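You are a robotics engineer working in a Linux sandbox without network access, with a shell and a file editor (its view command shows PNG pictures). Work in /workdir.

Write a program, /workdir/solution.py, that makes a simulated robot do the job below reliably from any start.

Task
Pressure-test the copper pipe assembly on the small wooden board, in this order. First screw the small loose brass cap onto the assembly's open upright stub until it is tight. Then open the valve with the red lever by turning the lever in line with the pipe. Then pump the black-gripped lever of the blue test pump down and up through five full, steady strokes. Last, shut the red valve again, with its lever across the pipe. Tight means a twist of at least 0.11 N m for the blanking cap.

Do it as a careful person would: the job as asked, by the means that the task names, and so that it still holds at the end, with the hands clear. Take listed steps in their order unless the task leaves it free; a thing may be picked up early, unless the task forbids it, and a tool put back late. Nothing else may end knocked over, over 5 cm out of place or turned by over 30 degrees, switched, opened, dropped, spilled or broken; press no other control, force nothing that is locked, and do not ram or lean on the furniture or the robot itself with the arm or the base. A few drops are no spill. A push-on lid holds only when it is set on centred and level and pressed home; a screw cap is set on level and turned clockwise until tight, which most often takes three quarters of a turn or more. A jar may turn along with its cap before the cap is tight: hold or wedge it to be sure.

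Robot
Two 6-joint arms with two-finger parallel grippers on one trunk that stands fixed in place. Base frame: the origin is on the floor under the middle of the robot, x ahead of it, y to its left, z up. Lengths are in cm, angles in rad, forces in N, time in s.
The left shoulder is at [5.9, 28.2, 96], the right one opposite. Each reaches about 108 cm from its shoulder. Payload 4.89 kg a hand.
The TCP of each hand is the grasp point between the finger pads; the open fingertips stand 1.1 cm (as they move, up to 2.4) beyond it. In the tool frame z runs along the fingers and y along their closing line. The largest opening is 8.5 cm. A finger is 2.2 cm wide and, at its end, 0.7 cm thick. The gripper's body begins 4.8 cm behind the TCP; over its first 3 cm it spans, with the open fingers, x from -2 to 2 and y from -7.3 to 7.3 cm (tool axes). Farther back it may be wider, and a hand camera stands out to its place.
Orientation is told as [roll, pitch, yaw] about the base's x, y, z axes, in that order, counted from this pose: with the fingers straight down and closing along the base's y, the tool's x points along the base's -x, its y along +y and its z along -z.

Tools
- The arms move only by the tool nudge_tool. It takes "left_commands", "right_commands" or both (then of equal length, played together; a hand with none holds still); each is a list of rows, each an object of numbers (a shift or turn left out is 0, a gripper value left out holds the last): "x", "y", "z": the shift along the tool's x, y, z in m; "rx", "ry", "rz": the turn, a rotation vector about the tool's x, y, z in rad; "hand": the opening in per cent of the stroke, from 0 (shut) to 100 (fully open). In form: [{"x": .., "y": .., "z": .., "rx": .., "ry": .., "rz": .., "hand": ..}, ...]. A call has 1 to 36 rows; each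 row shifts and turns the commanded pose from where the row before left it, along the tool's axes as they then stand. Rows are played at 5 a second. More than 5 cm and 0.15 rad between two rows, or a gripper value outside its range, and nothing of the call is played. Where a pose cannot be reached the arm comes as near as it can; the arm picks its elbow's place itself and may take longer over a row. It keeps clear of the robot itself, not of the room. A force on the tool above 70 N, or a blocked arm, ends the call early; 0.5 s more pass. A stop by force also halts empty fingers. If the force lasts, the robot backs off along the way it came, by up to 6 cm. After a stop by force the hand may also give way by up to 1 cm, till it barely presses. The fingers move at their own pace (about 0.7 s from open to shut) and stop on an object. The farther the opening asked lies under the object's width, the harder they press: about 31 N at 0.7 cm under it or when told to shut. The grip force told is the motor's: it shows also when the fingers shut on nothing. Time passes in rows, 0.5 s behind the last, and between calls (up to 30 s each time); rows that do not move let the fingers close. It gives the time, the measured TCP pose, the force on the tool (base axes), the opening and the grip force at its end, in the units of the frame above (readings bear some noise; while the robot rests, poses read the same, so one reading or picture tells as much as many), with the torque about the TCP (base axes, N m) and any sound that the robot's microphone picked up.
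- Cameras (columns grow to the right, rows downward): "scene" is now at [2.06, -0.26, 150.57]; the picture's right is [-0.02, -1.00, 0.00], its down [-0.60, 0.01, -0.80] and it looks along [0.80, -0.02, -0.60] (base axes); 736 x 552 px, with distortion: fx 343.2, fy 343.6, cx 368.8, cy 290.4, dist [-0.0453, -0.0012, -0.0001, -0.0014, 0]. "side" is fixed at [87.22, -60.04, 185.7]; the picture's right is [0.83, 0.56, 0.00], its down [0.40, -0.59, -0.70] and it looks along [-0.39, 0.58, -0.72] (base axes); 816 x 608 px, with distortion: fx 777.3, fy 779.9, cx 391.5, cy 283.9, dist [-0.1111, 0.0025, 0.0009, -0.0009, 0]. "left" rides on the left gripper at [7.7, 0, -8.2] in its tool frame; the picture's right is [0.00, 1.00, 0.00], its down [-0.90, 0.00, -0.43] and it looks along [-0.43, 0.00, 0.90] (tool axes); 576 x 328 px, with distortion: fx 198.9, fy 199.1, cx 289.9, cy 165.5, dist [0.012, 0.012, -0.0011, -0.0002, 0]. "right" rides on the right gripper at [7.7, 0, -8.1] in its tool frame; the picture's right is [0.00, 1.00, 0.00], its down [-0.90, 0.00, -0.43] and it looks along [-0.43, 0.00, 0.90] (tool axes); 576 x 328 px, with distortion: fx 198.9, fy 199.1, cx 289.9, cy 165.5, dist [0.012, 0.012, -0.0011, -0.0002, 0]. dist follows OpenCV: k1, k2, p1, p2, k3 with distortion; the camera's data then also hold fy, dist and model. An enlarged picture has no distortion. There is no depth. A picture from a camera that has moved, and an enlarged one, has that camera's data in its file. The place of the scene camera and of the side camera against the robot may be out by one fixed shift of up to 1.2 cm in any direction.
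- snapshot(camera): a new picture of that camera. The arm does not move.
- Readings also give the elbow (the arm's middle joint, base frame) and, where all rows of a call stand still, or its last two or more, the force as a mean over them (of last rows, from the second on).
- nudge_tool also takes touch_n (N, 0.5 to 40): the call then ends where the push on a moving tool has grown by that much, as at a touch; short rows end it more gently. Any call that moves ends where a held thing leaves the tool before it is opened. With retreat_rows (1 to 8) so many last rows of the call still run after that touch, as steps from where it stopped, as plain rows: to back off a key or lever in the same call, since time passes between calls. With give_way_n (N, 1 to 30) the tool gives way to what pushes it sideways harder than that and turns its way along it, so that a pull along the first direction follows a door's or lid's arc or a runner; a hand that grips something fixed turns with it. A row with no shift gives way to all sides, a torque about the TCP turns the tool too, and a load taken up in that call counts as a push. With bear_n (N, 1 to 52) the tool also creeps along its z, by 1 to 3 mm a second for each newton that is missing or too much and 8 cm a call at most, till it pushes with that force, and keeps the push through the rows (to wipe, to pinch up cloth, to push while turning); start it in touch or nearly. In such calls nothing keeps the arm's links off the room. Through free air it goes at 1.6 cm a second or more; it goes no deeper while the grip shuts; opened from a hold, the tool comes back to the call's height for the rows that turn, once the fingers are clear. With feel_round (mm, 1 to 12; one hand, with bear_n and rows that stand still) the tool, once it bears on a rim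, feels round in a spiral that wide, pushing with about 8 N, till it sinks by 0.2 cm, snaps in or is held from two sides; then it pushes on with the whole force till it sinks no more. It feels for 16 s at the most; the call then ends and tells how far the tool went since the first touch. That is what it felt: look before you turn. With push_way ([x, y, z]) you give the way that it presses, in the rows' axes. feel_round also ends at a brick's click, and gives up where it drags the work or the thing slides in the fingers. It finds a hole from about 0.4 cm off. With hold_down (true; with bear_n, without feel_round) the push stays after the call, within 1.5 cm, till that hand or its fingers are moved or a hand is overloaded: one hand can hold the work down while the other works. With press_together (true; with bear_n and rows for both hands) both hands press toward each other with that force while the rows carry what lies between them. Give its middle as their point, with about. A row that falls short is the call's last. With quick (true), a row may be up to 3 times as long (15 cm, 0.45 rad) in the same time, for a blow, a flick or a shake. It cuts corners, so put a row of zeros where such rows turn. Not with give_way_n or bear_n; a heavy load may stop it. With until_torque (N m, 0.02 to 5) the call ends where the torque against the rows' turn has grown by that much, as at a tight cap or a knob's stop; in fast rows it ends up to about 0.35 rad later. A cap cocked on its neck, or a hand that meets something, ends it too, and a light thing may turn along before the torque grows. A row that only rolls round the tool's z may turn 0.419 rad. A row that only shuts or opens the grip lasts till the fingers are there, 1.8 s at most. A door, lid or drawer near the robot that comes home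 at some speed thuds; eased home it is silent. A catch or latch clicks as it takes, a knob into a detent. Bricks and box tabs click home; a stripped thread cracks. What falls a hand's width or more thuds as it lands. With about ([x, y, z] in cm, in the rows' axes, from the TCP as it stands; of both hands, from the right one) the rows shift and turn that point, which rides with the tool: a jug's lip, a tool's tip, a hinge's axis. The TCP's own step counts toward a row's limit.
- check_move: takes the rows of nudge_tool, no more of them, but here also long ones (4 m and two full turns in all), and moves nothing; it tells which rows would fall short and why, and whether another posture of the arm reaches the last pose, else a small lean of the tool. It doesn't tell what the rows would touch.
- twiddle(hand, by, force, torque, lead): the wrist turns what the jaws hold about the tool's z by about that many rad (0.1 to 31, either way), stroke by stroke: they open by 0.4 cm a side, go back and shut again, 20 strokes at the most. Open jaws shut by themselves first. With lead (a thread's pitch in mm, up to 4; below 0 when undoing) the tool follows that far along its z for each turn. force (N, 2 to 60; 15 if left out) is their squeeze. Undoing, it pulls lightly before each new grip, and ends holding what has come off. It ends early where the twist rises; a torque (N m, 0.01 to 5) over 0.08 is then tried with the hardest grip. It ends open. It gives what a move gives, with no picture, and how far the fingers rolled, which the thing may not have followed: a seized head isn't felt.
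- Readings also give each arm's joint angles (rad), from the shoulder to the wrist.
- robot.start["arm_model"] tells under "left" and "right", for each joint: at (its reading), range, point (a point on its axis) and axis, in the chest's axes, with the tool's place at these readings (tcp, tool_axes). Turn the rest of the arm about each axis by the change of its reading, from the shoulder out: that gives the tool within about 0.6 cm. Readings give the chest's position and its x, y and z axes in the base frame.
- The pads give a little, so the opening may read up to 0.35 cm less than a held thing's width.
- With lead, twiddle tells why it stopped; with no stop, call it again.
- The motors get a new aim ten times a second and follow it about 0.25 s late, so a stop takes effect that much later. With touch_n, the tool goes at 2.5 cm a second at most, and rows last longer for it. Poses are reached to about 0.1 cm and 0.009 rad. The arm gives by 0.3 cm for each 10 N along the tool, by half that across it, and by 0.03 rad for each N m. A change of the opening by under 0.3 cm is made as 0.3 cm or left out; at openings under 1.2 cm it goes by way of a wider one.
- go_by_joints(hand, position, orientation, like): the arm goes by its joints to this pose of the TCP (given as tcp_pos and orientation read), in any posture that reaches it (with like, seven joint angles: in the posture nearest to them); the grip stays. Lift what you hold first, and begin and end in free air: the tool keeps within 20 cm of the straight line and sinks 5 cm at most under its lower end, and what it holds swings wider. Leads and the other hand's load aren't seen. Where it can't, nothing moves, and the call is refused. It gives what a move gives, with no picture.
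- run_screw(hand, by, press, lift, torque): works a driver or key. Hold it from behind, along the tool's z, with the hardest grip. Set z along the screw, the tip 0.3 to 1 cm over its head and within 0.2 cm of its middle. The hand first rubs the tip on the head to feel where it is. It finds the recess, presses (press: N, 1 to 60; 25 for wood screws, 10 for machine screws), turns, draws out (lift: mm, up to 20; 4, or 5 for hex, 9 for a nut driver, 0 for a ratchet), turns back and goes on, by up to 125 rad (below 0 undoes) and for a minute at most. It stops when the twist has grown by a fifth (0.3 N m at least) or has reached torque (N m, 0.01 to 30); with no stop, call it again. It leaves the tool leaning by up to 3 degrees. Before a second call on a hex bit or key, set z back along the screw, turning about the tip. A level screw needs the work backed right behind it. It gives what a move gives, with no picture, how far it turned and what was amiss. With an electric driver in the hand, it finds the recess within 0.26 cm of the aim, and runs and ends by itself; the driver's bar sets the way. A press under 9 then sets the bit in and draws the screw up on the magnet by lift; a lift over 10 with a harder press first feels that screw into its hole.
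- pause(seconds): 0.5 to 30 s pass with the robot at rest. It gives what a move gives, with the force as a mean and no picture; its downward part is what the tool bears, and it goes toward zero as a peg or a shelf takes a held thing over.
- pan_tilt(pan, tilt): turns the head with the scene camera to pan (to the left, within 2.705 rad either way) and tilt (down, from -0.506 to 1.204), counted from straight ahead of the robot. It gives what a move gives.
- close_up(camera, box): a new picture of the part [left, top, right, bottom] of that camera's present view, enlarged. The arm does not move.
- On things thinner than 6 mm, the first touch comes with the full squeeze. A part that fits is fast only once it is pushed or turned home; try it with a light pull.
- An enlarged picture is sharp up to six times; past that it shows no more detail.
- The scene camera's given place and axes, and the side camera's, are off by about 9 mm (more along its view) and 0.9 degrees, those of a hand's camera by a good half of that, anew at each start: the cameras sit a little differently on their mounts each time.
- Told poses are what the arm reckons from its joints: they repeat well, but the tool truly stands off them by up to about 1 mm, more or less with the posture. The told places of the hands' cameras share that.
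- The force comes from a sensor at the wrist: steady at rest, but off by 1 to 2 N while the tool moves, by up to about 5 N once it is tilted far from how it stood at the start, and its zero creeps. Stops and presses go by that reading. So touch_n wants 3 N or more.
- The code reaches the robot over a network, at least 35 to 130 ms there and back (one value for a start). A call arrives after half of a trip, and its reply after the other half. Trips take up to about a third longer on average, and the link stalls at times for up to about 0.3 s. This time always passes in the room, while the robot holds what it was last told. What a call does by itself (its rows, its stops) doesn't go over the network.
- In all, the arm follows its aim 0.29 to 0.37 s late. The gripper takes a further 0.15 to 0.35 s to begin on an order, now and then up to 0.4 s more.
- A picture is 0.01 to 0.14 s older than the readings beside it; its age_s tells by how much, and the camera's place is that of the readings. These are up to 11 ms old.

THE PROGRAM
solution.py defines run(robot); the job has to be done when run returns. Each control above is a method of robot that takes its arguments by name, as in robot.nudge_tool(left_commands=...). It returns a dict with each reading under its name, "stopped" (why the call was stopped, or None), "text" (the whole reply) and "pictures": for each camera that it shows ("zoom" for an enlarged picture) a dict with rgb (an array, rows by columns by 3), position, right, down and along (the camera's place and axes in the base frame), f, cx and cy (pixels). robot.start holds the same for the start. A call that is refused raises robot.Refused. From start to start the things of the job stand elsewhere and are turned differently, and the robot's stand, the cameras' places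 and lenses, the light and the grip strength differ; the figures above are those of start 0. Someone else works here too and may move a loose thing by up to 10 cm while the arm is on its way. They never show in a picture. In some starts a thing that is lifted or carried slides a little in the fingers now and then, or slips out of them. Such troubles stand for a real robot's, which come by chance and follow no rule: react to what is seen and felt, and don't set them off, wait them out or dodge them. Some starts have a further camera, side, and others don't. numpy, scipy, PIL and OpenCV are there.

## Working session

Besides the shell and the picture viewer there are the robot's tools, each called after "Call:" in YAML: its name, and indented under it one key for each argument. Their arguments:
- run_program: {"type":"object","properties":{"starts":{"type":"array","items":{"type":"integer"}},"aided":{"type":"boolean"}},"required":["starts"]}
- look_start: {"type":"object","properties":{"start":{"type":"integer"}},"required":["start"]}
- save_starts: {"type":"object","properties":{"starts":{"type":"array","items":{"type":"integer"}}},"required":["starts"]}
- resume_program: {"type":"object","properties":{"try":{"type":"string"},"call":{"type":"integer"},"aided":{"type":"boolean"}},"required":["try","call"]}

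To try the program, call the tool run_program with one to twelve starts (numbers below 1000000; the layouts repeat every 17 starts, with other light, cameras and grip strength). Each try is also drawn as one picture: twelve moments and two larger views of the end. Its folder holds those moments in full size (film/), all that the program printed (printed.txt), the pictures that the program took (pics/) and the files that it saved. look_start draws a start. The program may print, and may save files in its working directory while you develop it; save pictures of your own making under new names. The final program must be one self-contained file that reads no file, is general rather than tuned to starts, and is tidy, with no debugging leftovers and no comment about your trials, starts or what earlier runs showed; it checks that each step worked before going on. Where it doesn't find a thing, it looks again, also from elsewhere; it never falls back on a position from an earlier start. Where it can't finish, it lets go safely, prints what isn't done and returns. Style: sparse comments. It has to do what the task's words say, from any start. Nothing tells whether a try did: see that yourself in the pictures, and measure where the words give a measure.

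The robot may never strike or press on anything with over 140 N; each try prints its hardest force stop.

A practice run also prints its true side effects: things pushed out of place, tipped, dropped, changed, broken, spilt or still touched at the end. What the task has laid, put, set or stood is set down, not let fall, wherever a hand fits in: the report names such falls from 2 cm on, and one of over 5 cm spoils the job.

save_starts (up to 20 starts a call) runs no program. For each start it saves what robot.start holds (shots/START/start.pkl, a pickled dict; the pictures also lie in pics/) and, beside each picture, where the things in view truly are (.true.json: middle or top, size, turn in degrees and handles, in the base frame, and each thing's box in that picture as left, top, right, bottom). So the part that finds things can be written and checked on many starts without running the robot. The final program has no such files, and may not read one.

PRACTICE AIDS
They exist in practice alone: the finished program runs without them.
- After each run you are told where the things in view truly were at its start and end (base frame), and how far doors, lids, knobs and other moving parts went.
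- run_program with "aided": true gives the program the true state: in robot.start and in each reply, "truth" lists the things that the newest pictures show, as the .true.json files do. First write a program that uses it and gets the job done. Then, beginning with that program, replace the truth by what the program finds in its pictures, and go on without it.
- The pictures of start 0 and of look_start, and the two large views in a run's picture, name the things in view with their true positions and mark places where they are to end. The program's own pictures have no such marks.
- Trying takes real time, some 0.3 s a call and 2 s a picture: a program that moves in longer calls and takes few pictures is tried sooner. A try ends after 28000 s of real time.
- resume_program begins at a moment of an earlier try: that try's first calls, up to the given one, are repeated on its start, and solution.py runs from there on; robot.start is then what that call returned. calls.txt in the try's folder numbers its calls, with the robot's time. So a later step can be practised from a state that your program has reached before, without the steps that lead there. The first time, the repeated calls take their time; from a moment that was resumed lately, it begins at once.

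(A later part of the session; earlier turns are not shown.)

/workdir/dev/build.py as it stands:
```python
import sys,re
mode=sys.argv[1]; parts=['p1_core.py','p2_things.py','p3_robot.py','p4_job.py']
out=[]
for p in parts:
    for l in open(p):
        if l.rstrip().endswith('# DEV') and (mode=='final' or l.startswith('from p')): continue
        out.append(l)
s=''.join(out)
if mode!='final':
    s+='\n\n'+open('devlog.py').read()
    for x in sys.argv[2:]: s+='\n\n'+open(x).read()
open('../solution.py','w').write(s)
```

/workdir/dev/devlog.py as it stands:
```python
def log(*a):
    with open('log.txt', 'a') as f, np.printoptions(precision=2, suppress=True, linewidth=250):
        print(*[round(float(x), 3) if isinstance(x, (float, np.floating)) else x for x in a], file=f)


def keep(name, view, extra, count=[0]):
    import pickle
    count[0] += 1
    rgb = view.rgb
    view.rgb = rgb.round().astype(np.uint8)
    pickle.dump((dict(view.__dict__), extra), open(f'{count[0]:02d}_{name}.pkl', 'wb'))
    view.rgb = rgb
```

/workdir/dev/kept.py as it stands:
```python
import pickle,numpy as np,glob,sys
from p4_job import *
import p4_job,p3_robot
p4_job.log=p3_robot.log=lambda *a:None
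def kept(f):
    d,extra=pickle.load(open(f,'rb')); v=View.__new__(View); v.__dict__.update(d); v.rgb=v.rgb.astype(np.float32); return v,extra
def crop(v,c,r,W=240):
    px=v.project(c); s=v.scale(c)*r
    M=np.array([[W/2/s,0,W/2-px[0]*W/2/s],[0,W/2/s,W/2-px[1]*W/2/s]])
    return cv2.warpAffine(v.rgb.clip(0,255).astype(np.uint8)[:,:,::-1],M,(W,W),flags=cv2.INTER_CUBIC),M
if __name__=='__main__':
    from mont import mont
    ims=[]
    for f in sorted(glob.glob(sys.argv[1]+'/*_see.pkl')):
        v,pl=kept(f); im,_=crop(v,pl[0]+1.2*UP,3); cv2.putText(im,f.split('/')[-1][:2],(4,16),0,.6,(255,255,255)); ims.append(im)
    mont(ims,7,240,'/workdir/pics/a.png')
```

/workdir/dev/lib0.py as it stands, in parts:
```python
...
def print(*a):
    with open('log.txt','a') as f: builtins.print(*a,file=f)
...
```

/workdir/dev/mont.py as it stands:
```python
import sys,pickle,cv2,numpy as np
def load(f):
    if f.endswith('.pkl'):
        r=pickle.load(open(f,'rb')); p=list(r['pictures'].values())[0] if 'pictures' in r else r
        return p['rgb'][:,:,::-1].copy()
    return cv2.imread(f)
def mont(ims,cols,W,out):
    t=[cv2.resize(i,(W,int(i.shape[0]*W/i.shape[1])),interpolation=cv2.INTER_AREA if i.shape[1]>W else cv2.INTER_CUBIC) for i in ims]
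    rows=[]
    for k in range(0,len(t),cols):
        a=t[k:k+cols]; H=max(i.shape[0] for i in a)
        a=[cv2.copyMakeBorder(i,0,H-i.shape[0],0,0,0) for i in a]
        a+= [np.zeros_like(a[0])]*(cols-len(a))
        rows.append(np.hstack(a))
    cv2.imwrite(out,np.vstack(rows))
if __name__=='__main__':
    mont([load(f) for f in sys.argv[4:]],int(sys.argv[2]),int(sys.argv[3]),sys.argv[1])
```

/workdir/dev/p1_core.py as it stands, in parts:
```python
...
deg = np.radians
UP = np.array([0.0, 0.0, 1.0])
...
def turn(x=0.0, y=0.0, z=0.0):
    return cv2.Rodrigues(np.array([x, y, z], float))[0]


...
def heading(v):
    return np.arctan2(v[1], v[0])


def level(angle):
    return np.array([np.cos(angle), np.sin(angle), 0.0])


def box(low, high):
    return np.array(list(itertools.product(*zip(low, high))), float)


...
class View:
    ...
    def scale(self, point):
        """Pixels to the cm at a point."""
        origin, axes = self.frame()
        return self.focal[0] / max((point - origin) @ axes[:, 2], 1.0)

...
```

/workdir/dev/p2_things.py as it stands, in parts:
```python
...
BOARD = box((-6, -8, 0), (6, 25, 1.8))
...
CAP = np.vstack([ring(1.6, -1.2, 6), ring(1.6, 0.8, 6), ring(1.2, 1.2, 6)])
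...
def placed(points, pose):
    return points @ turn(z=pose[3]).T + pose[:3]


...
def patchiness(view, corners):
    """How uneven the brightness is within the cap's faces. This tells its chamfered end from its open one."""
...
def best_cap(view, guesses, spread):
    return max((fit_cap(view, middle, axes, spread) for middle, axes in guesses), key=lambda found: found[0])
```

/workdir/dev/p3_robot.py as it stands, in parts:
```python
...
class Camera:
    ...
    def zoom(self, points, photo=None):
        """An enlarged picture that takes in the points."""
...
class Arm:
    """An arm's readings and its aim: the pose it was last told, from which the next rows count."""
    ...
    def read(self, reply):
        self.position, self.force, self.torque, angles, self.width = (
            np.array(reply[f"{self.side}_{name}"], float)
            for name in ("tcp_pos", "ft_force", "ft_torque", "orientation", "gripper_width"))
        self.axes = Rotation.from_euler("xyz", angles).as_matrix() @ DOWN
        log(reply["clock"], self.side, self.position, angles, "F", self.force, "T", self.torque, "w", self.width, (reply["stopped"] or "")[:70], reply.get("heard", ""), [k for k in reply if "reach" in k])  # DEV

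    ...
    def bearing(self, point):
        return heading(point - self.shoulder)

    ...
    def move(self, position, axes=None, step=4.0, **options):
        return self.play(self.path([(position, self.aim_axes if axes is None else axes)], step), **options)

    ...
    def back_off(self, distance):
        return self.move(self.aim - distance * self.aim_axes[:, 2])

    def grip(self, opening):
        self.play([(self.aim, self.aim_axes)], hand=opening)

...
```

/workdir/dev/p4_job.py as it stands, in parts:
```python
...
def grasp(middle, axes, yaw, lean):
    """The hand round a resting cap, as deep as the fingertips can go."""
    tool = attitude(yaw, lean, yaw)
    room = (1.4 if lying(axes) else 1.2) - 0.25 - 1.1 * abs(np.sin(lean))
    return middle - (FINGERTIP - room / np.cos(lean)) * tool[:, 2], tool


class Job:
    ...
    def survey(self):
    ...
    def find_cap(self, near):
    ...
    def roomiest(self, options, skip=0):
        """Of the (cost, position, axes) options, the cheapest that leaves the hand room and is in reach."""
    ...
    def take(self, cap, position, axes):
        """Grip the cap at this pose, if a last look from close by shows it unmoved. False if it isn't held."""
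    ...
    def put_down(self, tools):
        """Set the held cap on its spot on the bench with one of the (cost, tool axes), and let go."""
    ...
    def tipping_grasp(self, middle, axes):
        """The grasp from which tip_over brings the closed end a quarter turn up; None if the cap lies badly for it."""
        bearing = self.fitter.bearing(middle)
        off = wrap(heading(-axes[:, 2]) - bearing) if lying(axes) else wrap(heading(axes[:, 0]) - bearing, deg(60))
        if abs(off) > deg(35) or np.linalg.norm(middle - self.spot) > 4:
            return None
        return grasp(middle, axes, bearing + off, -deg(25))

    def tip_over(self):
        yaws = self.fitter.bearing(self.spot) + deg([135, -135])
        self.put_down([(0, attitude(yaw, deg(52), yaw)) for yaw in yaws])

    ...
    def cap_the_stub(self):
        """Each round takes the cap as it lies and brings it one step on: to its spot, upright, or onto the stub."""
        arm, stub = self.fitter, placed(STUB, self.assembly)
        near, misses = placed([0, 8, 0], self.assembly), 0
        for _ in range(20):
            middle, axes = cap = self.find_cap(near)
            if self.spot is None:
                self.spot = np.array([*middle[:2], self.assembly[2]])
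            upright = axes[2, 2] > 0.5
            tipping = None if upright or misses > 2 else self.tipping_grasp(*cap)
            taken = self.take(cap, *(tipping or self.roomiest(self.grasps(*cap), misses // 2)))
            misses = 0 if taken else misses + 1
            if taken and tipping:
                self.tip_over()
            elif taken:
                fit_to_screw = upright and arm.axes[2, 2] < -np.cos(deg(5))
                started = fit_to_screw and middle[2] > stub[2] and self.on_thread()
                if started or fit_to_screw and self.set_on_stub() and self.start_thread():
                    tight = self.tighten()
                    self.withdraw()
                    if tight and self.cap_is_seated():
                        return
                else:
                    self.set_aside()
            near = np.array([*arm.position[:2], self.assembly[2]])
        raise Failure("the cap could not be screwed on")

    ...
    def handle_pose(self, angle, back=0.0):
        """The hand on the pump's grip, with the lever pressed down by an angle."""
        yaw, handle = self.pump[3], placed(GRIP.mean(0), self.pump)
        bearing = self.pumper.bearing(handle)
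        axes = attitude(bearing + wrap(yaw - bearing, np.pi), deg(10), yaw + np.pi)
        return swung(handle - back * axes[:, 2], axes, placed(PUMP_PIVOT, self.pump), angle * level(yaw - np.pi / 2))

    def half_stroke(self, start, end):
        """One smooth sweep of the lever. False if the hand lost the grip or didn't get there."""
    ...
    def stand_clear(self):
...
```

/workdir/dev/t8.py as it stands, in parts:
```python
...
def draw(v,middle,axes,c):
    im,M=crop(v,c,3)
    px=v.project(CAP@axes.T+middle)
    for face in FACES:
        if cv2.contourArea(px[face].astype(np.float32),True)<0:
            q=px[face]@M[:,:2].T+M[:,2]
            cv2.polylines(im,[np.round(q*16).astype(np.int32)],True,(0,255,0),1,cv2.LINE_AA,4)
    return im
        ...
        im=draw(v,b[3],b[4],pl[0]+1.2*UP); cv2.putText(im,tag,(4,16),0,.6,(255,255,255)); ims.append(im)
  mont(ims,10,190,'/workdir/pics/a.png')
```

```bash
cd /workdir/runs; for s in 4 8 11 12 13 14 15 16; do echo "== $s"; grep -E "^(see|held|touch|twist|seated|lever|needle)|left the tool|crack|thud.*xx" 015_start$s/log.txt | cut -c1-150 | awk '/^twist/{printf "%s ",$2;next}/^lever/{printf "L%s ",$3;next}/^needle/{printf "N%s%s%s ",$3,$4,$5;next}{print}'; echo; done
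```

```text
== 4
see left 0.71 [66.   15.18 91.24] [0. 0. 1.] 29.95
see left 0.825 [65.94 15.1  91.26] [-0. -0.  1.] -29.993
50.8 left [ 67.69  27.59 105.68] [0.01 0.   2.01] F [ 0.3 -1.1 -0.4] T [0.16 0.04 0.01] w 0.0 stopped in row 19 (left hand): the held thing left the t
see left 0.912 [67.29 25.41 91.23] [-0. -0.  1.] 38.332
see left 0.75 [67.28 25.36 91.22] [ 0. -0.  1.] -21.942
76.9 left [ 67.35  25.36 103.45] [ 0.   -0.01 -0.38] F [ 0.4 -0.6  0. ] T [ 0.08  0.06 -0.01] w 0.0 stopped in row 6 (left hand): the held thing left 
see left 0.902 [67.34 25.7  91.23] [-0. -0.  1.] 38.214
see left 0.738 [67.31 25.61 91.21] [ 0. -0.  1.] -21.972
held 0.599 [-0.26 -0.09  1.35] [ 79.81  29.45 104.45] [ 0.01 -0.02  1.  ]
touch True [-0.06 -0.03 -0.04]
-0.13 -0.01 0.52 seated 0.838 [-0.01 -0.02  1.29] [ 0. -0.  1.]
L0.446 L90.535 N[0.57-0.67] N[0.930.42] L90.832 L0.103 
== 8
see left 0.823 [66.14  4.97 91.31] [ 0. -0.  1.] 29.831
see left 0.925 [66.14  4.97 91.35] [-0.  0.  1.] 30.014
52.3 left [ 67.86  17.24 105.75] [0.   0.   1.87] F [-0.8 -0.4 -0.6] T [ 0.06 -0.13  0.02] w 0.0 stopped in row 18 (left hand): the held thing left th
see left 0.916 [67.53 14.42 91.32] [-0.  0.  1.] 29.485
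see left 0.868 [67.52 14.4  91.34] [-0.  0.  1.] 29.583
held 0.786 [ 0.23 -0.12  1.53] [ 80.34  18.87 104.21] [-0. -0.  1.]
touch True [-0.07 -0.03  0.07]
-0.18 0.19 0.5 seated 0.857 [0.03 0.   1.34] [0. 0. 1.]
L-0.027 L90.486 N[0.52-0.67] N[0.890.37] L90.433 L-0.014 
== 11
see left 0.574 [65.94 10.09 91.11] [0. 0. 1.] 29.632
see left 0.9 [65.88 10.04 91.18] [-0.  0.  1.] 29.99
49.9 left [ 65.94  10.91 105.69] [-0.   -0.    0.61] F [-0.4 -0.6  0.3] T [ 0.1  -0.04  0.  ] w 0.0 stopped in row 8 (left hand): the held thing left 
see left 0.922 [65.86  9.95 91.15] [-0. -0.  1.] 29.47
see left 0.89 [65.81  9.92 91.17] [-0. -0.  1.] 29.493
79.2 left [ 79.88  24.08 105.58] [-0.    0.    2.13] F [-0.4  0.4 -0.1] T [-0.06 -0.06 -0.02] w 0.0 stopped in row 26 (left hand): the held thing left
see left 0.862 [75.02 25.38 93.12] [-1.   -0.07 -0.  ] -86.109
see left 0.764 [74.96 25.34 93.15] [-1.   -0.07 -0.  ] -86.013
see left 0.908 [65.98 10.14 91.33] [-0.96  0.29 -0.  ] -107.039
see left 0.896 [65.91 10.12 91.35] [-0.96  0.29 -0.  ] -107.102
see left 0.918 [65.66 10.08 91.15] [-0.  0.  1.] -1.492
see left 0.883 [65.56 10.07 91.19] [-0. -0.  1.] 58.104
held 0.575 [-0.25  0.02  1.26] [ 79.82  24.27 104.22] [0.01 0.01 1.  ]
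touch True [0.02 0.01 0.05]
-0.08 0.24 0.57 seated 0.84 [-0.04  0.04  1.31] [-0.  0.  1.]
L0.057 L90.177 N[0.59-0.71] N[0.90.3] L90.155 L0.306 
== 12
see left 0.754 [61.02 14.88 91.2 ] [0. 0. 1.] 29.845
see left 0.797 [60.96 14.86 91.2 ] [-0.  0.  1.] 29.988
held 0.669 [0.1  0.08 1.3 ] [ 74.94  28.71 104.36] [ 0.01 -0.01  1.  ]
touch True [0.06 0.02 0.06]
0.03 0.23 0.39 seated 0.732 [0.   0.03 1.31] [ 0. -0.  1.]
L-0.21 L90.1 N[0.59-0.71] N[0.950.34] L90.022 L0.001 
== 13
see left 0.743 [61.14  9.91 91.27] [0. 0. 1.] 29.951
see left 0.887 [61.09  9.84 91.29] [-0. -0.  1.] 29.694
held 0.707 [ 0.17 -0.05  1.36] [ 75.21  23.73 104.4 ] [-0. -0.  1.]
touch True [-0.08 -0.04 -0.04]
-0.12 0.16 0.54 seated 0.886 [-0.02  0.    1.28] [-0. -0.  1.]
L0.174 L90.508 N[0.6-0.66] N[0.970.36] L90.621 L0.299 
== 14
see left 0.807 [61.    4.88 91.26] [-0.  0.  1.] -30.212
see left 0.87 [60.95  4.8  91.26] [-0. -0.  1.] -29.871
held 0.564 [-0.08  0.1   1.3 ] [ 74.8   18.9  104.41] [ 0.01 -0.02  1.  ]
touch True [0.06 0.1  0.03]
-0.12 0.24 0.52 seated 0.709 [-0.02 -0.    1.29] [ 0. -0.  1.]
L0.098 L90.407 N[0.6-0.73] N[0.940.31] L90.536 L-0.045 
== 15
see left 0.9 [61.08  5.13 91.16] [-0.  0.  1.] 30.007
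see left 0.914 [61.    5.13 91.19] [-0. -0.  1.] 29.958
held 0.659 [-0.1  -0.07  1.27] [ 74.89  19.29 104.36] [-0.   -0.01  1.  ]
touch True [-0.02 -0.05  0.06]
-0.05 0.23 0.63 seated 0.8 [-0.    0.01  1.29] [-0. -0.  1.]
L0.068 L90.178 N[0.58-0.67] N[0.940.31] L90.042 L-0.128 
== 16
see left 0.605 [61.06 10.14 91.21] [0. 0. 1.] 29.832
see left 0.889 [61.03 10.13 91.26] [-0. -0.  1.] 30.338
held 0.715 [ 0.02 -0.11  1.23] [ 75.18  24.14 104.4 ] [ 0.01 -0.01  1.  ]
touch True [-0.06 -0.09  0.06]
-0.06 0.18 0.42 seated 0.704 [ 0.   -0.01  1.27] [ 0.   -0.01  1.  ]
L0.152 L89.668 N[0.54-0.73] N[0.940.31] L89.774 L0.16 
```

View /workdir/runs/015_start11/film.png

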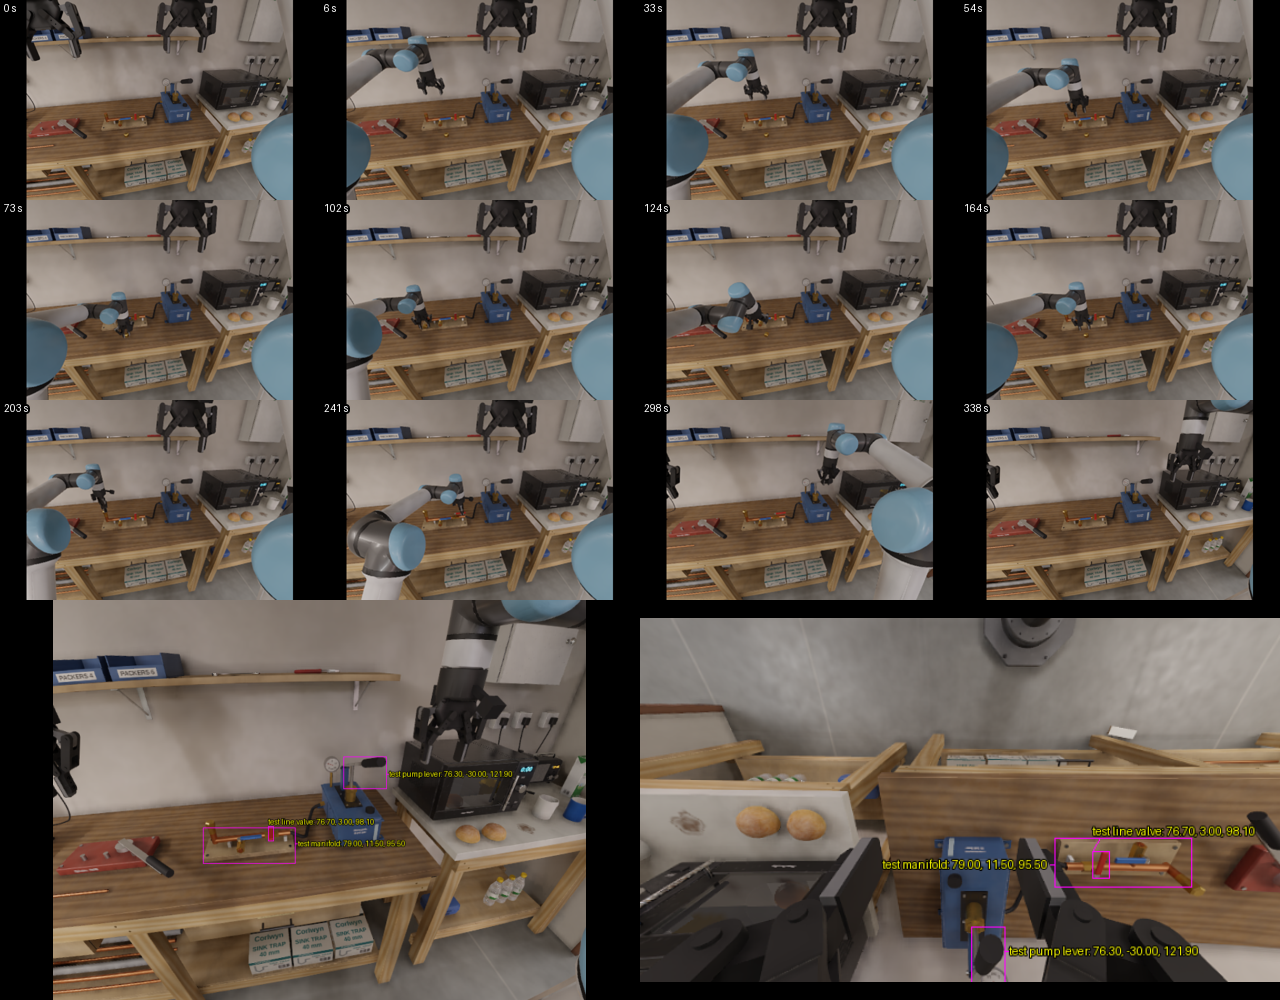

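```bash
cd /workdir/dev; python - <<'E'
from kept import *
from mont import mont
from t8 import draw
ims=[]
for s in (4,8,11,12,13,14,15,16):
    f=sorted(glob.glob(f'../runs/015_start{s}/*_see.pkl'))[0]
    v,pl=kept(f)
    lies = [(1.2, turn(z=deg(yaw))) for yaw in (0, 20, 40)]
    sc,m,a=best_cap(v,[(pl[0]+h*UP,ax) for h,ax in lies],[1, 1, 0.1, 1e-3, 1e-3, 0.3])
    print(s,sc,patchiness(v,CAP@a.T+m),v.scale(m))
    ims+=[crop(v,m,3)[0],draw(v,m,a,m)]
mont(ims,8,220,'/workdir/pics/a.png')
E
grep -n "" ../runs/015_start12/log.txt | sed -n 28,125p | cut -c1-210
```

```text
4 0.711401320139413 0.014431514543693633 28.78395329267257
8 0.8186934731925927 0.013084688792250108 26.583425399776328
11 0.5731521274629257 0.013234266516591845 26.94175951678145
12 0.7491321276609431 0.02302152893839893 29.20028146546117
13 0.7423152153039843 0.009632191892530097 26.74987937904721
14 0.8019740647747124 0.008788252415572673 27.001113643680824
15 0.8981969313737097 0.011417692743009477 27.6504961843188
16 0.6142328589760391 0.011087444877709548 26.90014043506173
28:44.0 left [61.02 14.85 92.45] [ 0.   -0.01  0.52] F [ 0.3 -0.2  0.6] T [0.05 0.04 0.  ] w 4.72   []
29:45.9 left [61.02 14.85 92.47] [ 0.   -0.01  0.52] F [ 0.4 -0.3  0.7] T [0.02 0.05 0.01] w 2.76   []
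30:51.9 left [ 74.95  28.82 105.69] [-0.   -0.01  2.19] F [-0.4 -0.8 -0.7] T [ 0.11 -0.05  0.  ] w 2.76   []
31:53.0 left [ 74.94  28.83 105.66] [-0.   -0.01  2.19] F [-0.2 -0.2 -0.5] T [ 0.03 -0.02  0.01] w 2.76   []
32:held 0.669 [0.1  0.08 1.3 ] [ 74.94  28.71 104.36] [ 0.01 -0.01  1.  ]
33:54.2 left [ 74.97  28.94 105.08] [-0.    0.01  2.19] F [ 0.1 -0.4 -0.1] T [0.07 0.03 0.  ] w 2.76   []
34:56.1 left [ 75.    28.96 103.96] [-0.    0.01  2.19] F [0.2 0.  0.9] T [0.06 0.02 0.02] w 2.76 stopped in row 7 (left hand): the force on the tool changed by as much  []
35:57.2 left [ 74.99  28.96 103.96] [-0.    0.01  2.19] F [4.1 1.3 0.3] T [ 0.09  0.01 -0.01] w 2.76   []
36:touch True [0.06 0.02 0.06]
37:63.8 left [ 75.02  28.96 103.67] [-0.    0.02 -2.  ] F [1.4 7.7 4.8] T [0.16 0.02 0.03] w 2.76   []
38:64.9 left [ 75.02  28.96 103.67] [-0.    0.02 -2.  ] F [1.3 7.5 4.6] T [0.16 0.   0.03] w 2.76   []
39:66.1 left [ 75.02  28.96 103.67] [-0.    0.02 -2.  ] F [ 2.3  7.7 -5. ] T [ 0.16 -0.06 -0.01] w 2.76   []
40:67.1 left [ 75.02  28.96 103.67] [-0.    0.02 -2.  ] F [ 2.2  7.6 -5. ] T [ 0.17 -0.07  0.  ] w 2.76   []
41:68.0 left [ 75.02  28.96 103.67] [-0.    0.02 -2.  ] F [1.8 7.6 0.7] T [ 0.18  0.01 -0.01] w 2.76   []
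42:69.8 left [ 75.01  28.97 103.67] [-0.    0.02 -2.  ] F [0.3 0.1 0.7] T [-0.01  0.05  0.01] w 4.68   []
43:77.3 left [ 75.03  28.66 105.74] [0.   0.   2.19] F [-0.1 -0.2  0.2] T [ 0.04 -0.02  0.  ] w 4.68   []
44:78.4 left [ 75.03  28.66 105.74] [0.   0.   2.19] F [ 0.1 -0.6  0.3] T [0.09 0.01 0.01] w 4.68   []
45:79.2 left [ 74.95  28.88 103.59] [0.   0.   2.19] F [ 0.1 -0.6  0.5] T [0.1  0.02 0.01] w 4.68   []
46:80.2 left [ 74.96  28.88 103.6 ] [0.   0.   2.19] F [ 0.  -0.8  0.7] T [0.13 0.   0.01] w 4.68   []
47:82.3 left [ 75.03  28.95 103.64] [0.   0.   2.19] F [2.9 1.  0.8] T [ 0.11 -0.02  0.01] w 2.76   []
48:87.5 left [ 74.98  28.96 103.49] [0.   0.   0.08] F [0.6 0.6 0.8] T [ 0.07  0.05 -0.1 ] w 2.81 stopped in row 22 (left hand): the torque grew by the amount asked; th  []
49:88.6 left [ 74.98  28.97 103.49] [ 0.   -0.    0.08] F [ 0.1 -0.5  0.4] T [0.07 0.01 0.01] w 2.81   []
50:89.6 left [ 74.98  28.97 103.49] [ 0.   -0.    0.08] F [ 0.  -0.5  0.5] T [0.04 0.   0.04] w 2.81   []
51:twist 0.03
52:90.5 left [ 74.98  28.97 103.49] [ 0.   -0.    0.08] F [ 0.  -0.6  0.2] T [0.07 0.01 0.25] w 2.81   []
53:91.5 left [ 74.98  28.97 103.49] [ 0.   -0.    0.08] F [ 0.1 -0.7  0.2] T [0.07 0.03 0.24] w 2.81   []
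54:twist 0.23
55:92.3 left [ 74.98  28.97 103.49] [ 0.   -0.    0.07] F [ 0.3 -0.6  0.5] T [0.08 0.03 0.47] w 2.81   []
56:93.4 left [ 74.98  28.97 103.49] [ 0.   -0.    0.07] F [ 0.3 -0.8  0.3] T [0.09 0.06 0.4 ] w 2.81   []
57:twist 0.39
58:94.7 left [ 74.98  28.97 103.49] [ 0.   -0.    0.05] F [-0.1 -0.9  0.7] T [ 0.15 -0.02  0.  ] w 4.68   []
59:95.8 left [ 74.99  28.95 108.46] [ 0.   -0.    0.05] F [ 0.  -0.4 -0.5] T [0.07 0.   0.  ] w 4.68   []
60:96.6 left [ 74.98  28.95 108.45] [ 0.   -0.    0.05] F [-0.2 -0.4 -0.2] T [ 0.08 -0.03  0.  ] w 4.68   []
61:98.2 left [ 75.03  28.82 109.94] [ 0.   -0.    0.01] F [ 0.1 -0.5 -0.6] T [0.09 0.02 0.  ] w 8.47   []
62:99.3 left [ 75.03  28.82 109.95] [ 0.   -0.    0.01] F [-0.3 -0.6 -0.4] T [ 0.11 -0.04  0.  ] w 8.47   []
63:seated 0.732 [0.   0.03 1.31] [ 0. -0.  1.]
64:102.1 left [ 68.43   8.31 105.74] [-0.06 -0.19  0.01] F [-0.1 -0.1  0.6] T [0.06 0.   0.01] w 2.56   []
65:103.1 left [ 68.43   8.31 105.75] [-0.07 -0.19  0.01] F [-0.2 -0.4  1. ] T [ 0.12 -0.01  0.03] w 2.56   []
66:lever -1.0 -0.21 [[1.]]
67:104.3 left [ 69.05   8.11 102.77] [-0.06 -0.2   0.  ] F [-0.4 -0.6  1.1] T [ 0.14 -0.05  0.04] w 2.56   []
68:105.3 left [ 69.03   8.13 102.78] [-0.06 -0.2   0.  ] F [-0.8 -0.9  0.8] T [ 0.19 -0.09  0.07] w 2.56   []
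69:107.4 left [69.64  8.02 99.78] [-0.06 -0.2   0.  ] F [-0.2 -0.8  1.1] T [ 0.17 -0.01  0.06] w 2.56   []
70:111.2 left [74.33  2.9  99.74] [-0.2   0.03  1.43] F [-2.4  0.5 -0.7] T [ 0.13 -0.07  0.01] w 2.59   []
71:113.9 left [75.14  2.96 99.7 ] [-0.19  0.07  1.62] F [-4.1 -0.5 -1.6] T [ 0.21 -0.01  0.  ] w 2.68 stopped in row 10 (left hand): the force on the tool changed by as muc  []
72:114.9 left [75.13  2.97 99.71] [-0.19  0.07  1.64] F [-5.1  0.8 -1.7] T [ 0.24 -0.01 -0.02] w 2.68   []
73:115.8 left [74.76  2.91 99.9 ] [-0.2   0.06  1.56] F [-0.2 -0.5  0.3] T [ 0.14 -0.02  0.03] w 2.56   []
74:116.8 left [ 73.47   3.28 105.75] [-0.2   0.06  1.56] F [-0.5 -0.4  0. ] T [ 0.11 -0.09  0.02] w 2.56   []
75:117.8 left [ 73.47   3.28 105.75] [-0.2   0.06  1.56] F [-0.3 -0.5 -0.1] T [ 0.12 -0.06  0.03] w 2.56   []
76:118.9 left [ 73.47   3.28 105.75] [-0.2   0.06  1.56] F [-0.4 -0.4  0.1] T [ 0.12 -0.07  0.02] w 2.56   []
77:lever 90.0 90.1 [[0.92]]
78:122.4 left [ 43.91  34.19 135.99] [ 0. -0. -0.] F [ 0.4 -0.7  0. ] T [0.12 0.06 0.01] w 2.56   []
79:124.9 right [ 62.39 -25.92 142.58] [ 0.   -0.43  0.04] F [-0.3 -1.  -0.9] T [ 0.14 -0.09  0.07] w 8.52   []
80:125.9 right [ 62.4  -25.91 142.55] [ 0.   -0.43  0.04] F [-0.6 -0.6 -0.5] T [ 0.08 -0.11  0.05] w 8.52   []
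81:128.5 right [ 63.07 -21.49 138.17] [ 0.18 -0.59 -0.88] F [-1.3 -0.7 -1.5] T [ 0.02 -0.29  0.13] w 8.52   []
82:129.5 right [ 63.06 -21.49 138.18] [ 0.18 -0.59 -0.88] F [-1.5 -1.  -1.3] T [ 0.07 -0.3   0.16] w 8.52   []
83:133.6 right [ 63.38 -30.15 138.12] [-0.18 -0.59  0.96] F [ 0.4 -1.1 -0.5] T [0.18 0.02 0.09] w 8.52   []
84:134.6 right [ 63.38 -30.2  138.13] [-0.18 -0.59  0.96] F [ 0.4 -0.7 -0.5] T [0.13 0.01 0.07] w 8.52   []
85:pump [ 93.05 -24.99  90.03  -0.  ] [0.95 0.55 0.75 0.75 0.72] [ 0.17 -0.05 -0.67 -0.02 -0.01  0.  ]
86:137.7 right [ 62.59 -24.95 132.34] [-0.   -0.18 -0.  ] F [-0.2 -0.8 -0.6] T [ 0.13 -0.06  0.03] w 6.84   []
87:138.8 right [ 62.59 -24.96 132.34] [-0.   -0.18  0.  ] F [-0.3 -0.6 -0.8] T [ 0.1  -0.08  0.03] w 6.84   []
88:needle 412 [ 0.59 -0.71]
89:142.5 right [ 63.79 -25.04 125.38] [-0.   -0.18  0.  ] F [-0.3  0.2  0.5] T [-0.02 -0.05  0.01] w 6.79   []
90:144.0 right [ 63.8  -25.02 125.39] [-0.   -0.18  0.  ] F [-0.4  0.4  0. ] T [ 0.   -0.16  0.11] w 2.68   []
91:147.1 right [ 61.85 -25.03 109.16] [ 0.   -0.72  0.  ] F [-1.3 -2.  11.1] T [ 0.26 -0.22  0.13] w 2.68  thud []
92:miss 0.1
93:150.1 right [ 63.8  -25.01 125.36] [-0.   -0.17  0.  ] F [-3.3 -1.  -0.5] T [ 0.02 -0.05  0.01] w 2.68   []
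94:miss 0.09
95:153.1 right [ 61.86 -25.   109.15] [ 0.   -0.72  0.  ] F [-1.9 -1.5 10.9] T [ 0.22 -0.28  0.09] w 2.68  thud []
96:miss 0.1
97:156.2 right [ 63.81 -25.01 125.33] [-0.   -0.17  0.  ] F [-4.5 -2.6 -0.8] T [ 0.18 -0.08 -0.08] w 2.68   []
98:miss 0.112
99:159.2 right [ 61.87 -25.04 109.11] [-0.   -0.72  0.  ] F [-0.7 -3.8  9.2] T [ 0.14 -0.16  0.12] w 2.68  thud []
100:miss 0.15
101:162.3 right [ 63.82 -25.   125.3 ] [-0.   -0.17  0.  ] F [-5.7 -2.2 -0.1] T [-0.23  0.11  0.03] w 2.68   []
102:miss 0.136
103:165.3 right [ 61.9  -25.03 109.11] [-0.   -0.72  0.  ] F [-1.2 -1.8  9.6] T [ 0.19 -0.2   0.24] w 2.68  thud []
104:miss 0.152
105:168.4 right [ 63.81 -25.02 125.3 ] [-0.   -0.17  0.  ] F [-5.  -2.9 -3.7] T [-0.13  0.01 -0.03] w 2.68   []
106:miss 0.142
107:171.4 right [ 61.89 -25.03 109.07] [ 0.   -0.72 -0.  ] F [-3.9 -3.9  6.8] T [ 0.29 -0.32  0.26] w 2.68  thud []
108:miss 0.187
109:174.5 right [ 63.81 -25.03 125.26] [-0.   -0.17  0.  ] F [-4.7 -2.8 -4.5] T [ 0.19 -0.11  0.02] w 2.68   []
110:miss 0.182
111:175.3 right [ 63.81 -25.03 125.27] [-0.   -0.17  0.  ] F [-4.9 -2.5 -4.6] T [ 0.17 -0.09 -0.06] w 2.68   []
112:177.2 right [ 63.82 -25.03 125.26] [-0.   -0.17  0.  ] F [-0.2 -0.2 -1. ] T [ 0.03 -0.07 -0.01] w 6.79   []
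113:178.4 right [ 62.84 -24.96 132.37] [-0.   -0.17  0.  ] F [ 0.7  0.1 -0.6] T [0.   0.08 0.02] w 6.79   []
114:179.4 right [ 62.75 -24.94 132.38] [-0.   -0.17  0.  ] F [ 0.8 -0.4 -0.4] T [0.07 0.09 0.02] w 6.79   []
115:needle 425 [0.95 0.34]
116:181.4 right [ 43.95 -34.22 136.08] [ 0.   -0.01  0.  ] F [ 0.1 -0.2 -0.4] T [0.07 0.01 0.  ] w 6.79   []
117:185.0 left [ 73.36   3.25 105.64] [-0.2   0.05  1.56] F [-0.8 -0.3  0.9] T [ 0.1  -0.08  0.03] w 2.56   []
118:186.1 left [ 73.37   3.28 105.64] [-0.2   0.05  1.56] F [-0.8 -0.1  0.5] T [ 0.08 -0.11  0.03] w 2.56   []
119:lever 90.0 90.022 [[1.]]
120:187.2 left [ 73.99   3.16 102.71] [-0.2   0.05  1.56] F [-0.7 -0.8  1.1] T [ 0.16 -0.07  0.05] w 2.56   []
121:188.3 left [ 74.     3.16 102.71] [-0.2   0.05  1.56] F [-0.9 -0.3  0.7] T [ 0.09 -0.11  0.04] w 2.56   []
122:190.3 left [74.68  2.93 99.69] [-0.2   0.06  1.56] F [-0.3 -0.3  1.1] T [ 0.11 -0.03  0.03] w 2.56   []
123:194.2 left [69.63  7.62 99.86] [-0.09 -0.19  0.15] F [-1.2 -5.2  2.5] T [ 0.12 -0.07  0.07] w 2.68   []
124:197.0 left [69.68  8.48 99.86] [-0.05 -0.21 -0.07] F [-0.9 -3.2 -0.4] T [ 0.15 -0.12  0.07] w 2.59 stopped in row 12 (left hand): the force on the tool changed by as muc  []
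125:198.1 left [69.69  8.49 99.86] [-0.05 -0.21 -0.07] F [-1.  -3.4 -0.1] T [ 0.13 -0.11  0.07] w 2.64   []
```

View /workdir/pics/a.png

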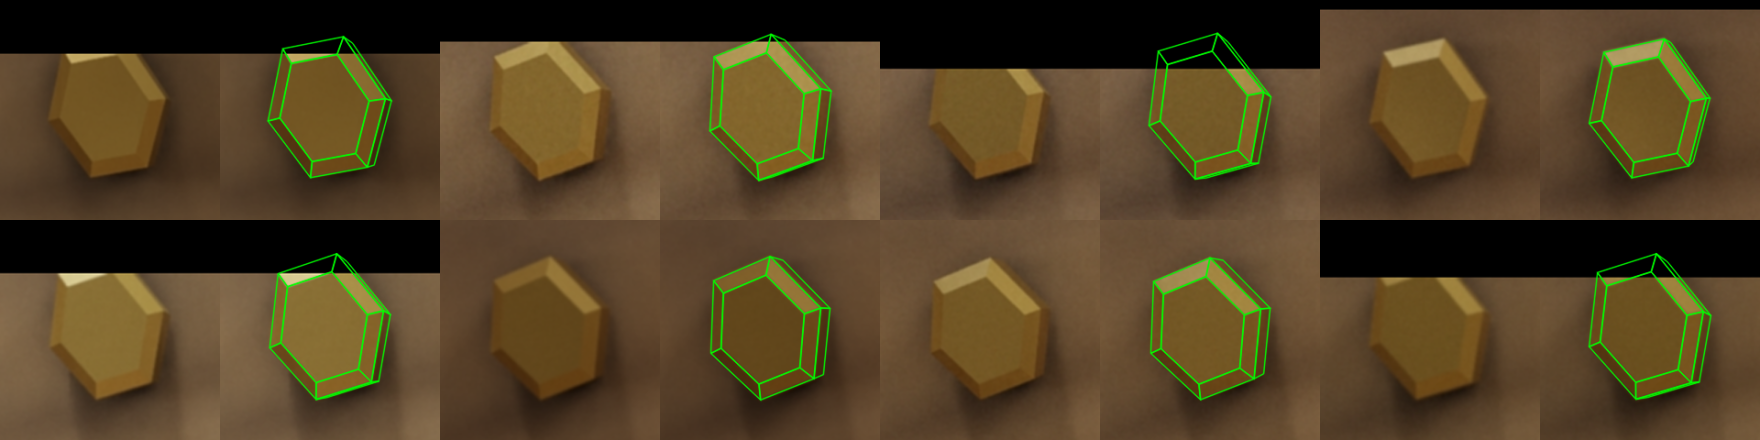

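```bash
cd /workdir/dev; grep -n "" ../runs/015_start12/calls.txt | sed -n 100,118p | cut -c1-150
cat > stage3.py <<'E'
def run(robot):
    job = Job.__new__(Job); job.robot = robot
    r = robot.pause(seconds=0.5); robot.start = r
    job.pumper = arm = Arm(robot, 'right'); job.pump = np.array([93.05, -24.99, 90.03, 0.0])
    arm.camera.mount[:] = [0.17, -0.05, -0.67, -0.02, -0.01, 0]
    def gauge(tag):
        dial = placed([2.6, 5.1, 23.2], job.pump)
        v = arm.camera.zoom(dial + box((-3, -3, -3), (3, 3, 3))); keep('gauge', v, dial); log('gauge', tag)
    arm.move(*job.handle_pose(0), step=0.5, touch_n=8); arm.grip(0); gauge(0)
    for b in (15, 22, 25, 27, 28.5, 29.5, 31, 31, 31, 31, 31):
        job.half_stroke(0, deg(b)); job.half_stroke(deg(b), 0); gauge(b)
    arm.grip(80); arm.back_off(7)
E
python build.py dev stage3.py
```

```text
100:100 137.7 s nudge_tool
101:101 138.8 s pause
102:102 138.8 s snapshot
103:103 138.9 s close_up
104:104 142.5 s nudge_tool
105:105 144.0 s nudge_tool
106:106 147.1 s nudge_tool
107:107 150.1 s nudge_tool
108:108 153.1 s nudge_tool
109:109 156.2 s nudge_tool
110:110 159.2 s nudge_tool
111:111 162.3 s nudge_tool
112:112 165.3 s nudge_tool
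113:113 168.4 s nudge_tool
114:114 171.4 s nudge_tool
115:115 174.5 s nudge_tool
116:116 175.3 s nudge_tool
117:117 177.2 s nudge_tool
118:118 178.4 s nudge_tool
```

Call:
resume_program:
  try: "015_start12"
  call: 101

```text
start 12: the program ran to its end; ended at 217 s after 51 calls; force stops 0; side effects: none; picture: runs/016_start12/film.png
truly, at the start (base frame, cm): test manifold middle [74.0, 16.5, 95.5], turned -90.0 degrees; test line valve middle [71.7, 8.0, 98.1], turned to 0.0 degrees (shut 0.0, open 90.0); test pump lever middle [71.3, -25.0, 121.9], turned to -0.0 degrees (shut 0.0, open 30.0)
truly, at the end (base frame, cm): test manifold middle [74.0, 16.5, 95.5], turned -90.0 degrees; test line valve middle [75.0, 4.6, 98.1], turned to 90.0 degrees (shut 0.0, open 90.0); test pump lever middle [71.3, -25.0, 121.9], turned to -0.0 degrees (shut 0.0, open 30.0); pliers middle [102.2, -14.9, 148.8], turned -105.0 degrees
truly, parts that move: test line valve turns from 0 (shut) to 90 (open) degrees: 0 at the start, 0 to 90 on the way, 90 at the end; test pump lever turns from 0 (shut) to 30 (open) degrees: -0 at the start, -0 to 30 on the way, -0 at the end; release valve turns from 0 (shut) to 90 (open) degrees: 0 at the start, 0 to 0 on the way, 0 at the end; pipe bender lever turns from 0 (shut) to 130 (open) degrees: 0 at the start, 0 to 0 on the way, 0 at the end; spanners drawer slides from 0 (shut) to 360 (open) mm: 0 at the start, 0 to 0 on the way, 0 at the end; last length of the copper pipe turns from 0 (shut) to 45 (open) degrees: -0 at the start, -0 to -0 on the way, -0 at the end
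```

```bash
cd /workdir/dev; grep -v ^miss ../runs/016_start12/log.txt | cut -c1-140; python - <<'E'
from kept import *
from mont import mont
ims=[crop(*kept(f),3)[0] for f in sorted(glob.glob('../runs/016_start12/*_gauge.pkl'))]
mont(ims,6,240,'/workdir/pics/a.png')
E
```

```text
139.8 right [ 62.58 -24.97 132.31] [-0.   -0.18  0.  ] F [-0.2 -0.3 -0.9] T [ 0.06 -0.08  0.02] w 6.84   []
143.2 right [ 63.83 -24.97 125.4 ] [-0.   -0.18  0.  ] F [ 0.3 -0.1 -0.2] T [0.01 0.03 0.02] w 6.79   []
144.7 right [ 63.81 -25.02 125.39] [-0.   -0.17  0.  ] F [-0.1 -2.  -1.1] T [-0.12 -0.1   0.06] w 2.68   []
gauge 0
147.9 right [ 61.75 -25.03 117.52] [ 0.   -0.43 -0.  ] F [-1.5 -4.1  0.8] T [ 0.22 -0.22  0.01] w 2.68   []
150.9 right [ 63.81 -25.02 125.42] [ 0.   -0.17 -0.  ] F [ 0.4 -3.4  0. ] T [-0.14  0.03 -0.14] w 2.68   []
gauge 15
154.1 right [ 61.45 -25.   113.71] [ 0.   -0.56 -0.  ] F [ 0.3 -3.7  1.2] T [ 0.03 -0.22 -0.01] w 2.68   []
157.1 right [ 63.77 -25.03 125.41] [ 0.   -0.17 -0.  ] F [ 0.2 -4.  -0.6] T [0.13 0.05 0.17] w 2.68   []
gauge 22
160.3 right [ 61.49 -25.02 112.1 ] [ 0.   -0.61 -0.  ] F [-0.9 -3.8  3. ] T [ 0.14 -0.13  0.19] w 2.68   []
163.3 right [ 63.72 -25.02 125.39] [ 0.   -0.17 -0.  ] F [-0.2 -3.1 -0.3] T [-0.07  0.06 -0.01] w 2.68   []
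gauge 25
166.5 right [ 61.48 -25.01 111.05] [ 0.   -0.65 -0.  ] F [ 1.1 -4.8  4.2] T [ 0.13 -0.15  0.1 ] w 2.68   []
169.5 right [ 63.67 -25.03 125.38] [ 0.   -0.17 -0.  ] F [-1.4 -2.1  0.5] T [-0.11  0.08 -0.02] w 2.68   []
gauge 27
172.7 right [ 61.52 -25.04 110.28] [ 0.   -0.67 -0.  ] F [ 1.6 -4.3  3.2] T [ 0.13 -0.22  0.16] w 2.68   []
175.7 right [ 63.65 -25.02 125.4 ] [ 0.   -0.17 -0.  ] F [-2.6 -2.6  1. ] T [-0.17 -0.01  0.01] w 2.68   []
gauge 28.5
178.8 right [ 61.6  -25.01 109.75] [ 0.   -0.69 -0.  ] F [-1.  -4.6  4.3] T [ 0.22 -0.18  0.15] w 2.68  thud []
181.9 right [ 63.67 -25.04 125.39] [ 0.   -0.17 -0.  ] F [-3.1 -3.   0.3] T [-0.16  0.15  0.05] w 2.68   []
gauge 29.5
185.1 right [ 61.73 -25.   109.07] [ 0.   -0.72 -0.  ] F [-2.5 -4.5  9.4] T [ 0.03 -0.3   0.12] w 2.68  thud []
188.1 right [ 63.66 -25.02 125.35] [ 0.   -0.17  0.  ] F [-6.5 -2.7 -0.1] T [-0.02  0.07  0.09] w 2.68   []
gauge 31
191.3 right [ 61.77 -25.02 109.01] [ 0.   -0.72 -0.  ] F [-2.8 -5.2  7.3] T [ 0.17 -0.39  0.21] w 2.68  thud []
194.3 right [ 63.68 -25.02 125.28] [ 0.   -0.17 -0.  ] F [-4.4 -3.5 -0.9] T [0.19 0.06 0.06] w 2.68   []
gauge 31
197.5 right [ 61.78 -25.03 109.03] [ 0.   -0.72 -0.  ] F [-4.1 -5.1  7. ] T [ 0.11 -0.17  0.21] w 2.68  thud []
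200.5 right [ 63.66 -25.01 125.23] [ 0.   -0.17  0.  ] F [-7.2 -3.6 -0.9] T [-0.06 -0.07 -0.07] w 2.68   []
gauge 31
203.7 right [ 61.8  -25.01 109.08] [ 0.   -0.72 -0.  ] F [ 3.1 -4.   5. ] T [ 0.14 -0.27  0.18] w 2.68  thud []
206.7 right [ 63.69 -25.02 125.15] [ 0.   -0.17  0.  ] F [-8.6 -3.1 -2.2] T [ 0.   -0.08  0.  ] w 2.68   []
gauge 31
209.9 right [ 61.83 -25.03 109.26] [ 0.   -0.72 -0.  ] F [ 3.3 -5.1  5. ] T [ 0.16 -0.29  0.3 ] w 2.68  thud []
212.9 right [ 63.66 -25.03 125.1 ] [ 0.   -0.16  0.  ] F [-8.8 -3.2 -7.6] T [-0.01  0.19 -0.05] w 2.68   []
gauge 31
215.5 right [ 63.66 -25.03 125.1 ] [ 0.   -0.16  0.  ] F [ 0.2  0.3 -0.4] T [-0.04  0.   -0.01] w 6.76   []
216.5 right [ 62.72 -24.96 132.4 ] [ 0.   -0.17  0.  ] F [ 0.5 -0.3 -0.3] T [0.05 0.05 0.01] w 6.79   []
```

View /workdir/pics/a.png

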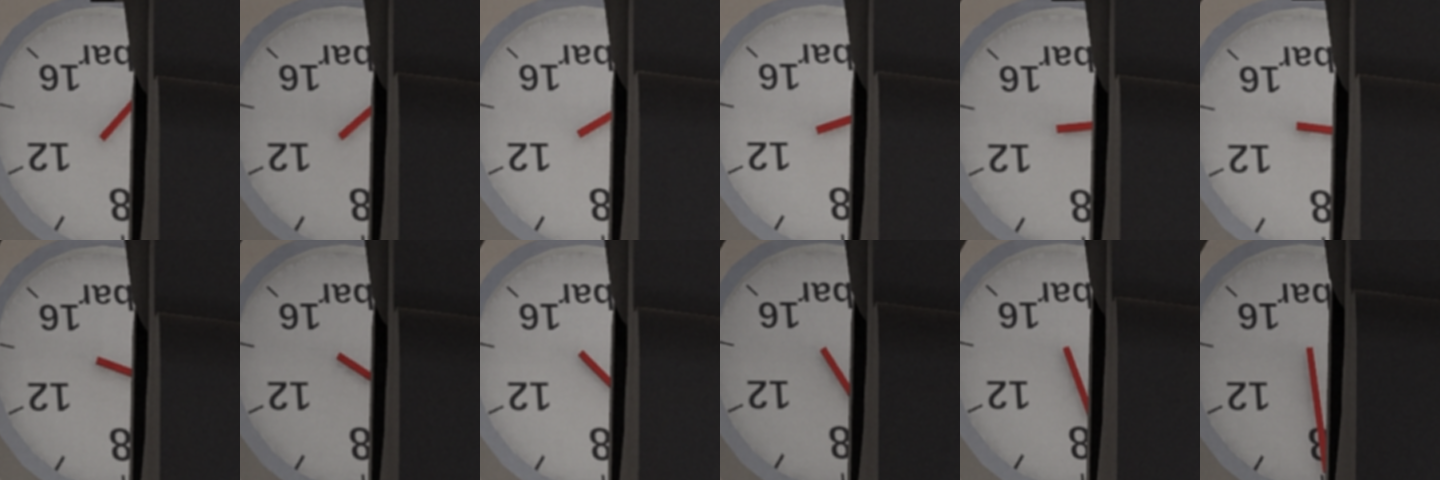

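```bash
cd /workdir/dev; python - <<'E'
s=open('p4_job.py').read()
a='''        near, misses = placed([0, 8, 0], self.assembly), 0
'''
b='''        board = placed(BOARD[::2].mean(0), self.assembly)
        near, misses = board - 8 * level(arm.bearing(board)), 0
'''
assert a in s
open('p4_job.py','w').write(s.replace(a,b))
E
python -c "
from p4_job import *; print(BOARD[::2])"
cat > stage4.py <<'E'
def run(robot):
    job = Job(robot); arm = job.fitter
    job.survey()
    cap = job.find_cap(placed([-8, 8, 0], job.assembly))
    job.spot = np.array([*cap[0][:2], job.assembly[2]])
    for k in range(8):
        if cap[1][2, 2] < -.5: break
        if cap[1][2, 2] > .5:
            if job.take(cap, *job.tipping_grasp(*cap)): job.tip_over()
        else:
            g = job.tipping_grasp(cap[0], turn(z=np.pi) @ cap[1])
            if g:
                if job.take(cap, *g): job.tip_over()
            else:
                h = heading(cap[1][:, 2])
                if job.take(cap, *job.roomiest([(0, *grasp(*cap, h + y, 0)) for y in deg([0, 90, -90])])):
                    spin = arm.bearing(job.spot) - h
                    job.put_down([(3 * abs(e), turn(z=spin + e) @ arm.aim_axes) for e in deg(np.arange(-180, 180, 20))])
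        cap = job.find_cap(job.spot)
    log('STAGED', cap[0], cap[1][:, 2]); print('staged', cap[1][:, 2].round(2))
    try:
        job.cap_the_stub(); print('capped')
    except Failure as e:
        print('FAILED', e)
    job.stand_clear()
E
python build.py dev stage4.py
```

```text
[[-6. -8.  0.]
 [-6. 25.  0.]
 [ 6. -8.  0.]
 [ 6. 25.  0.]]
```

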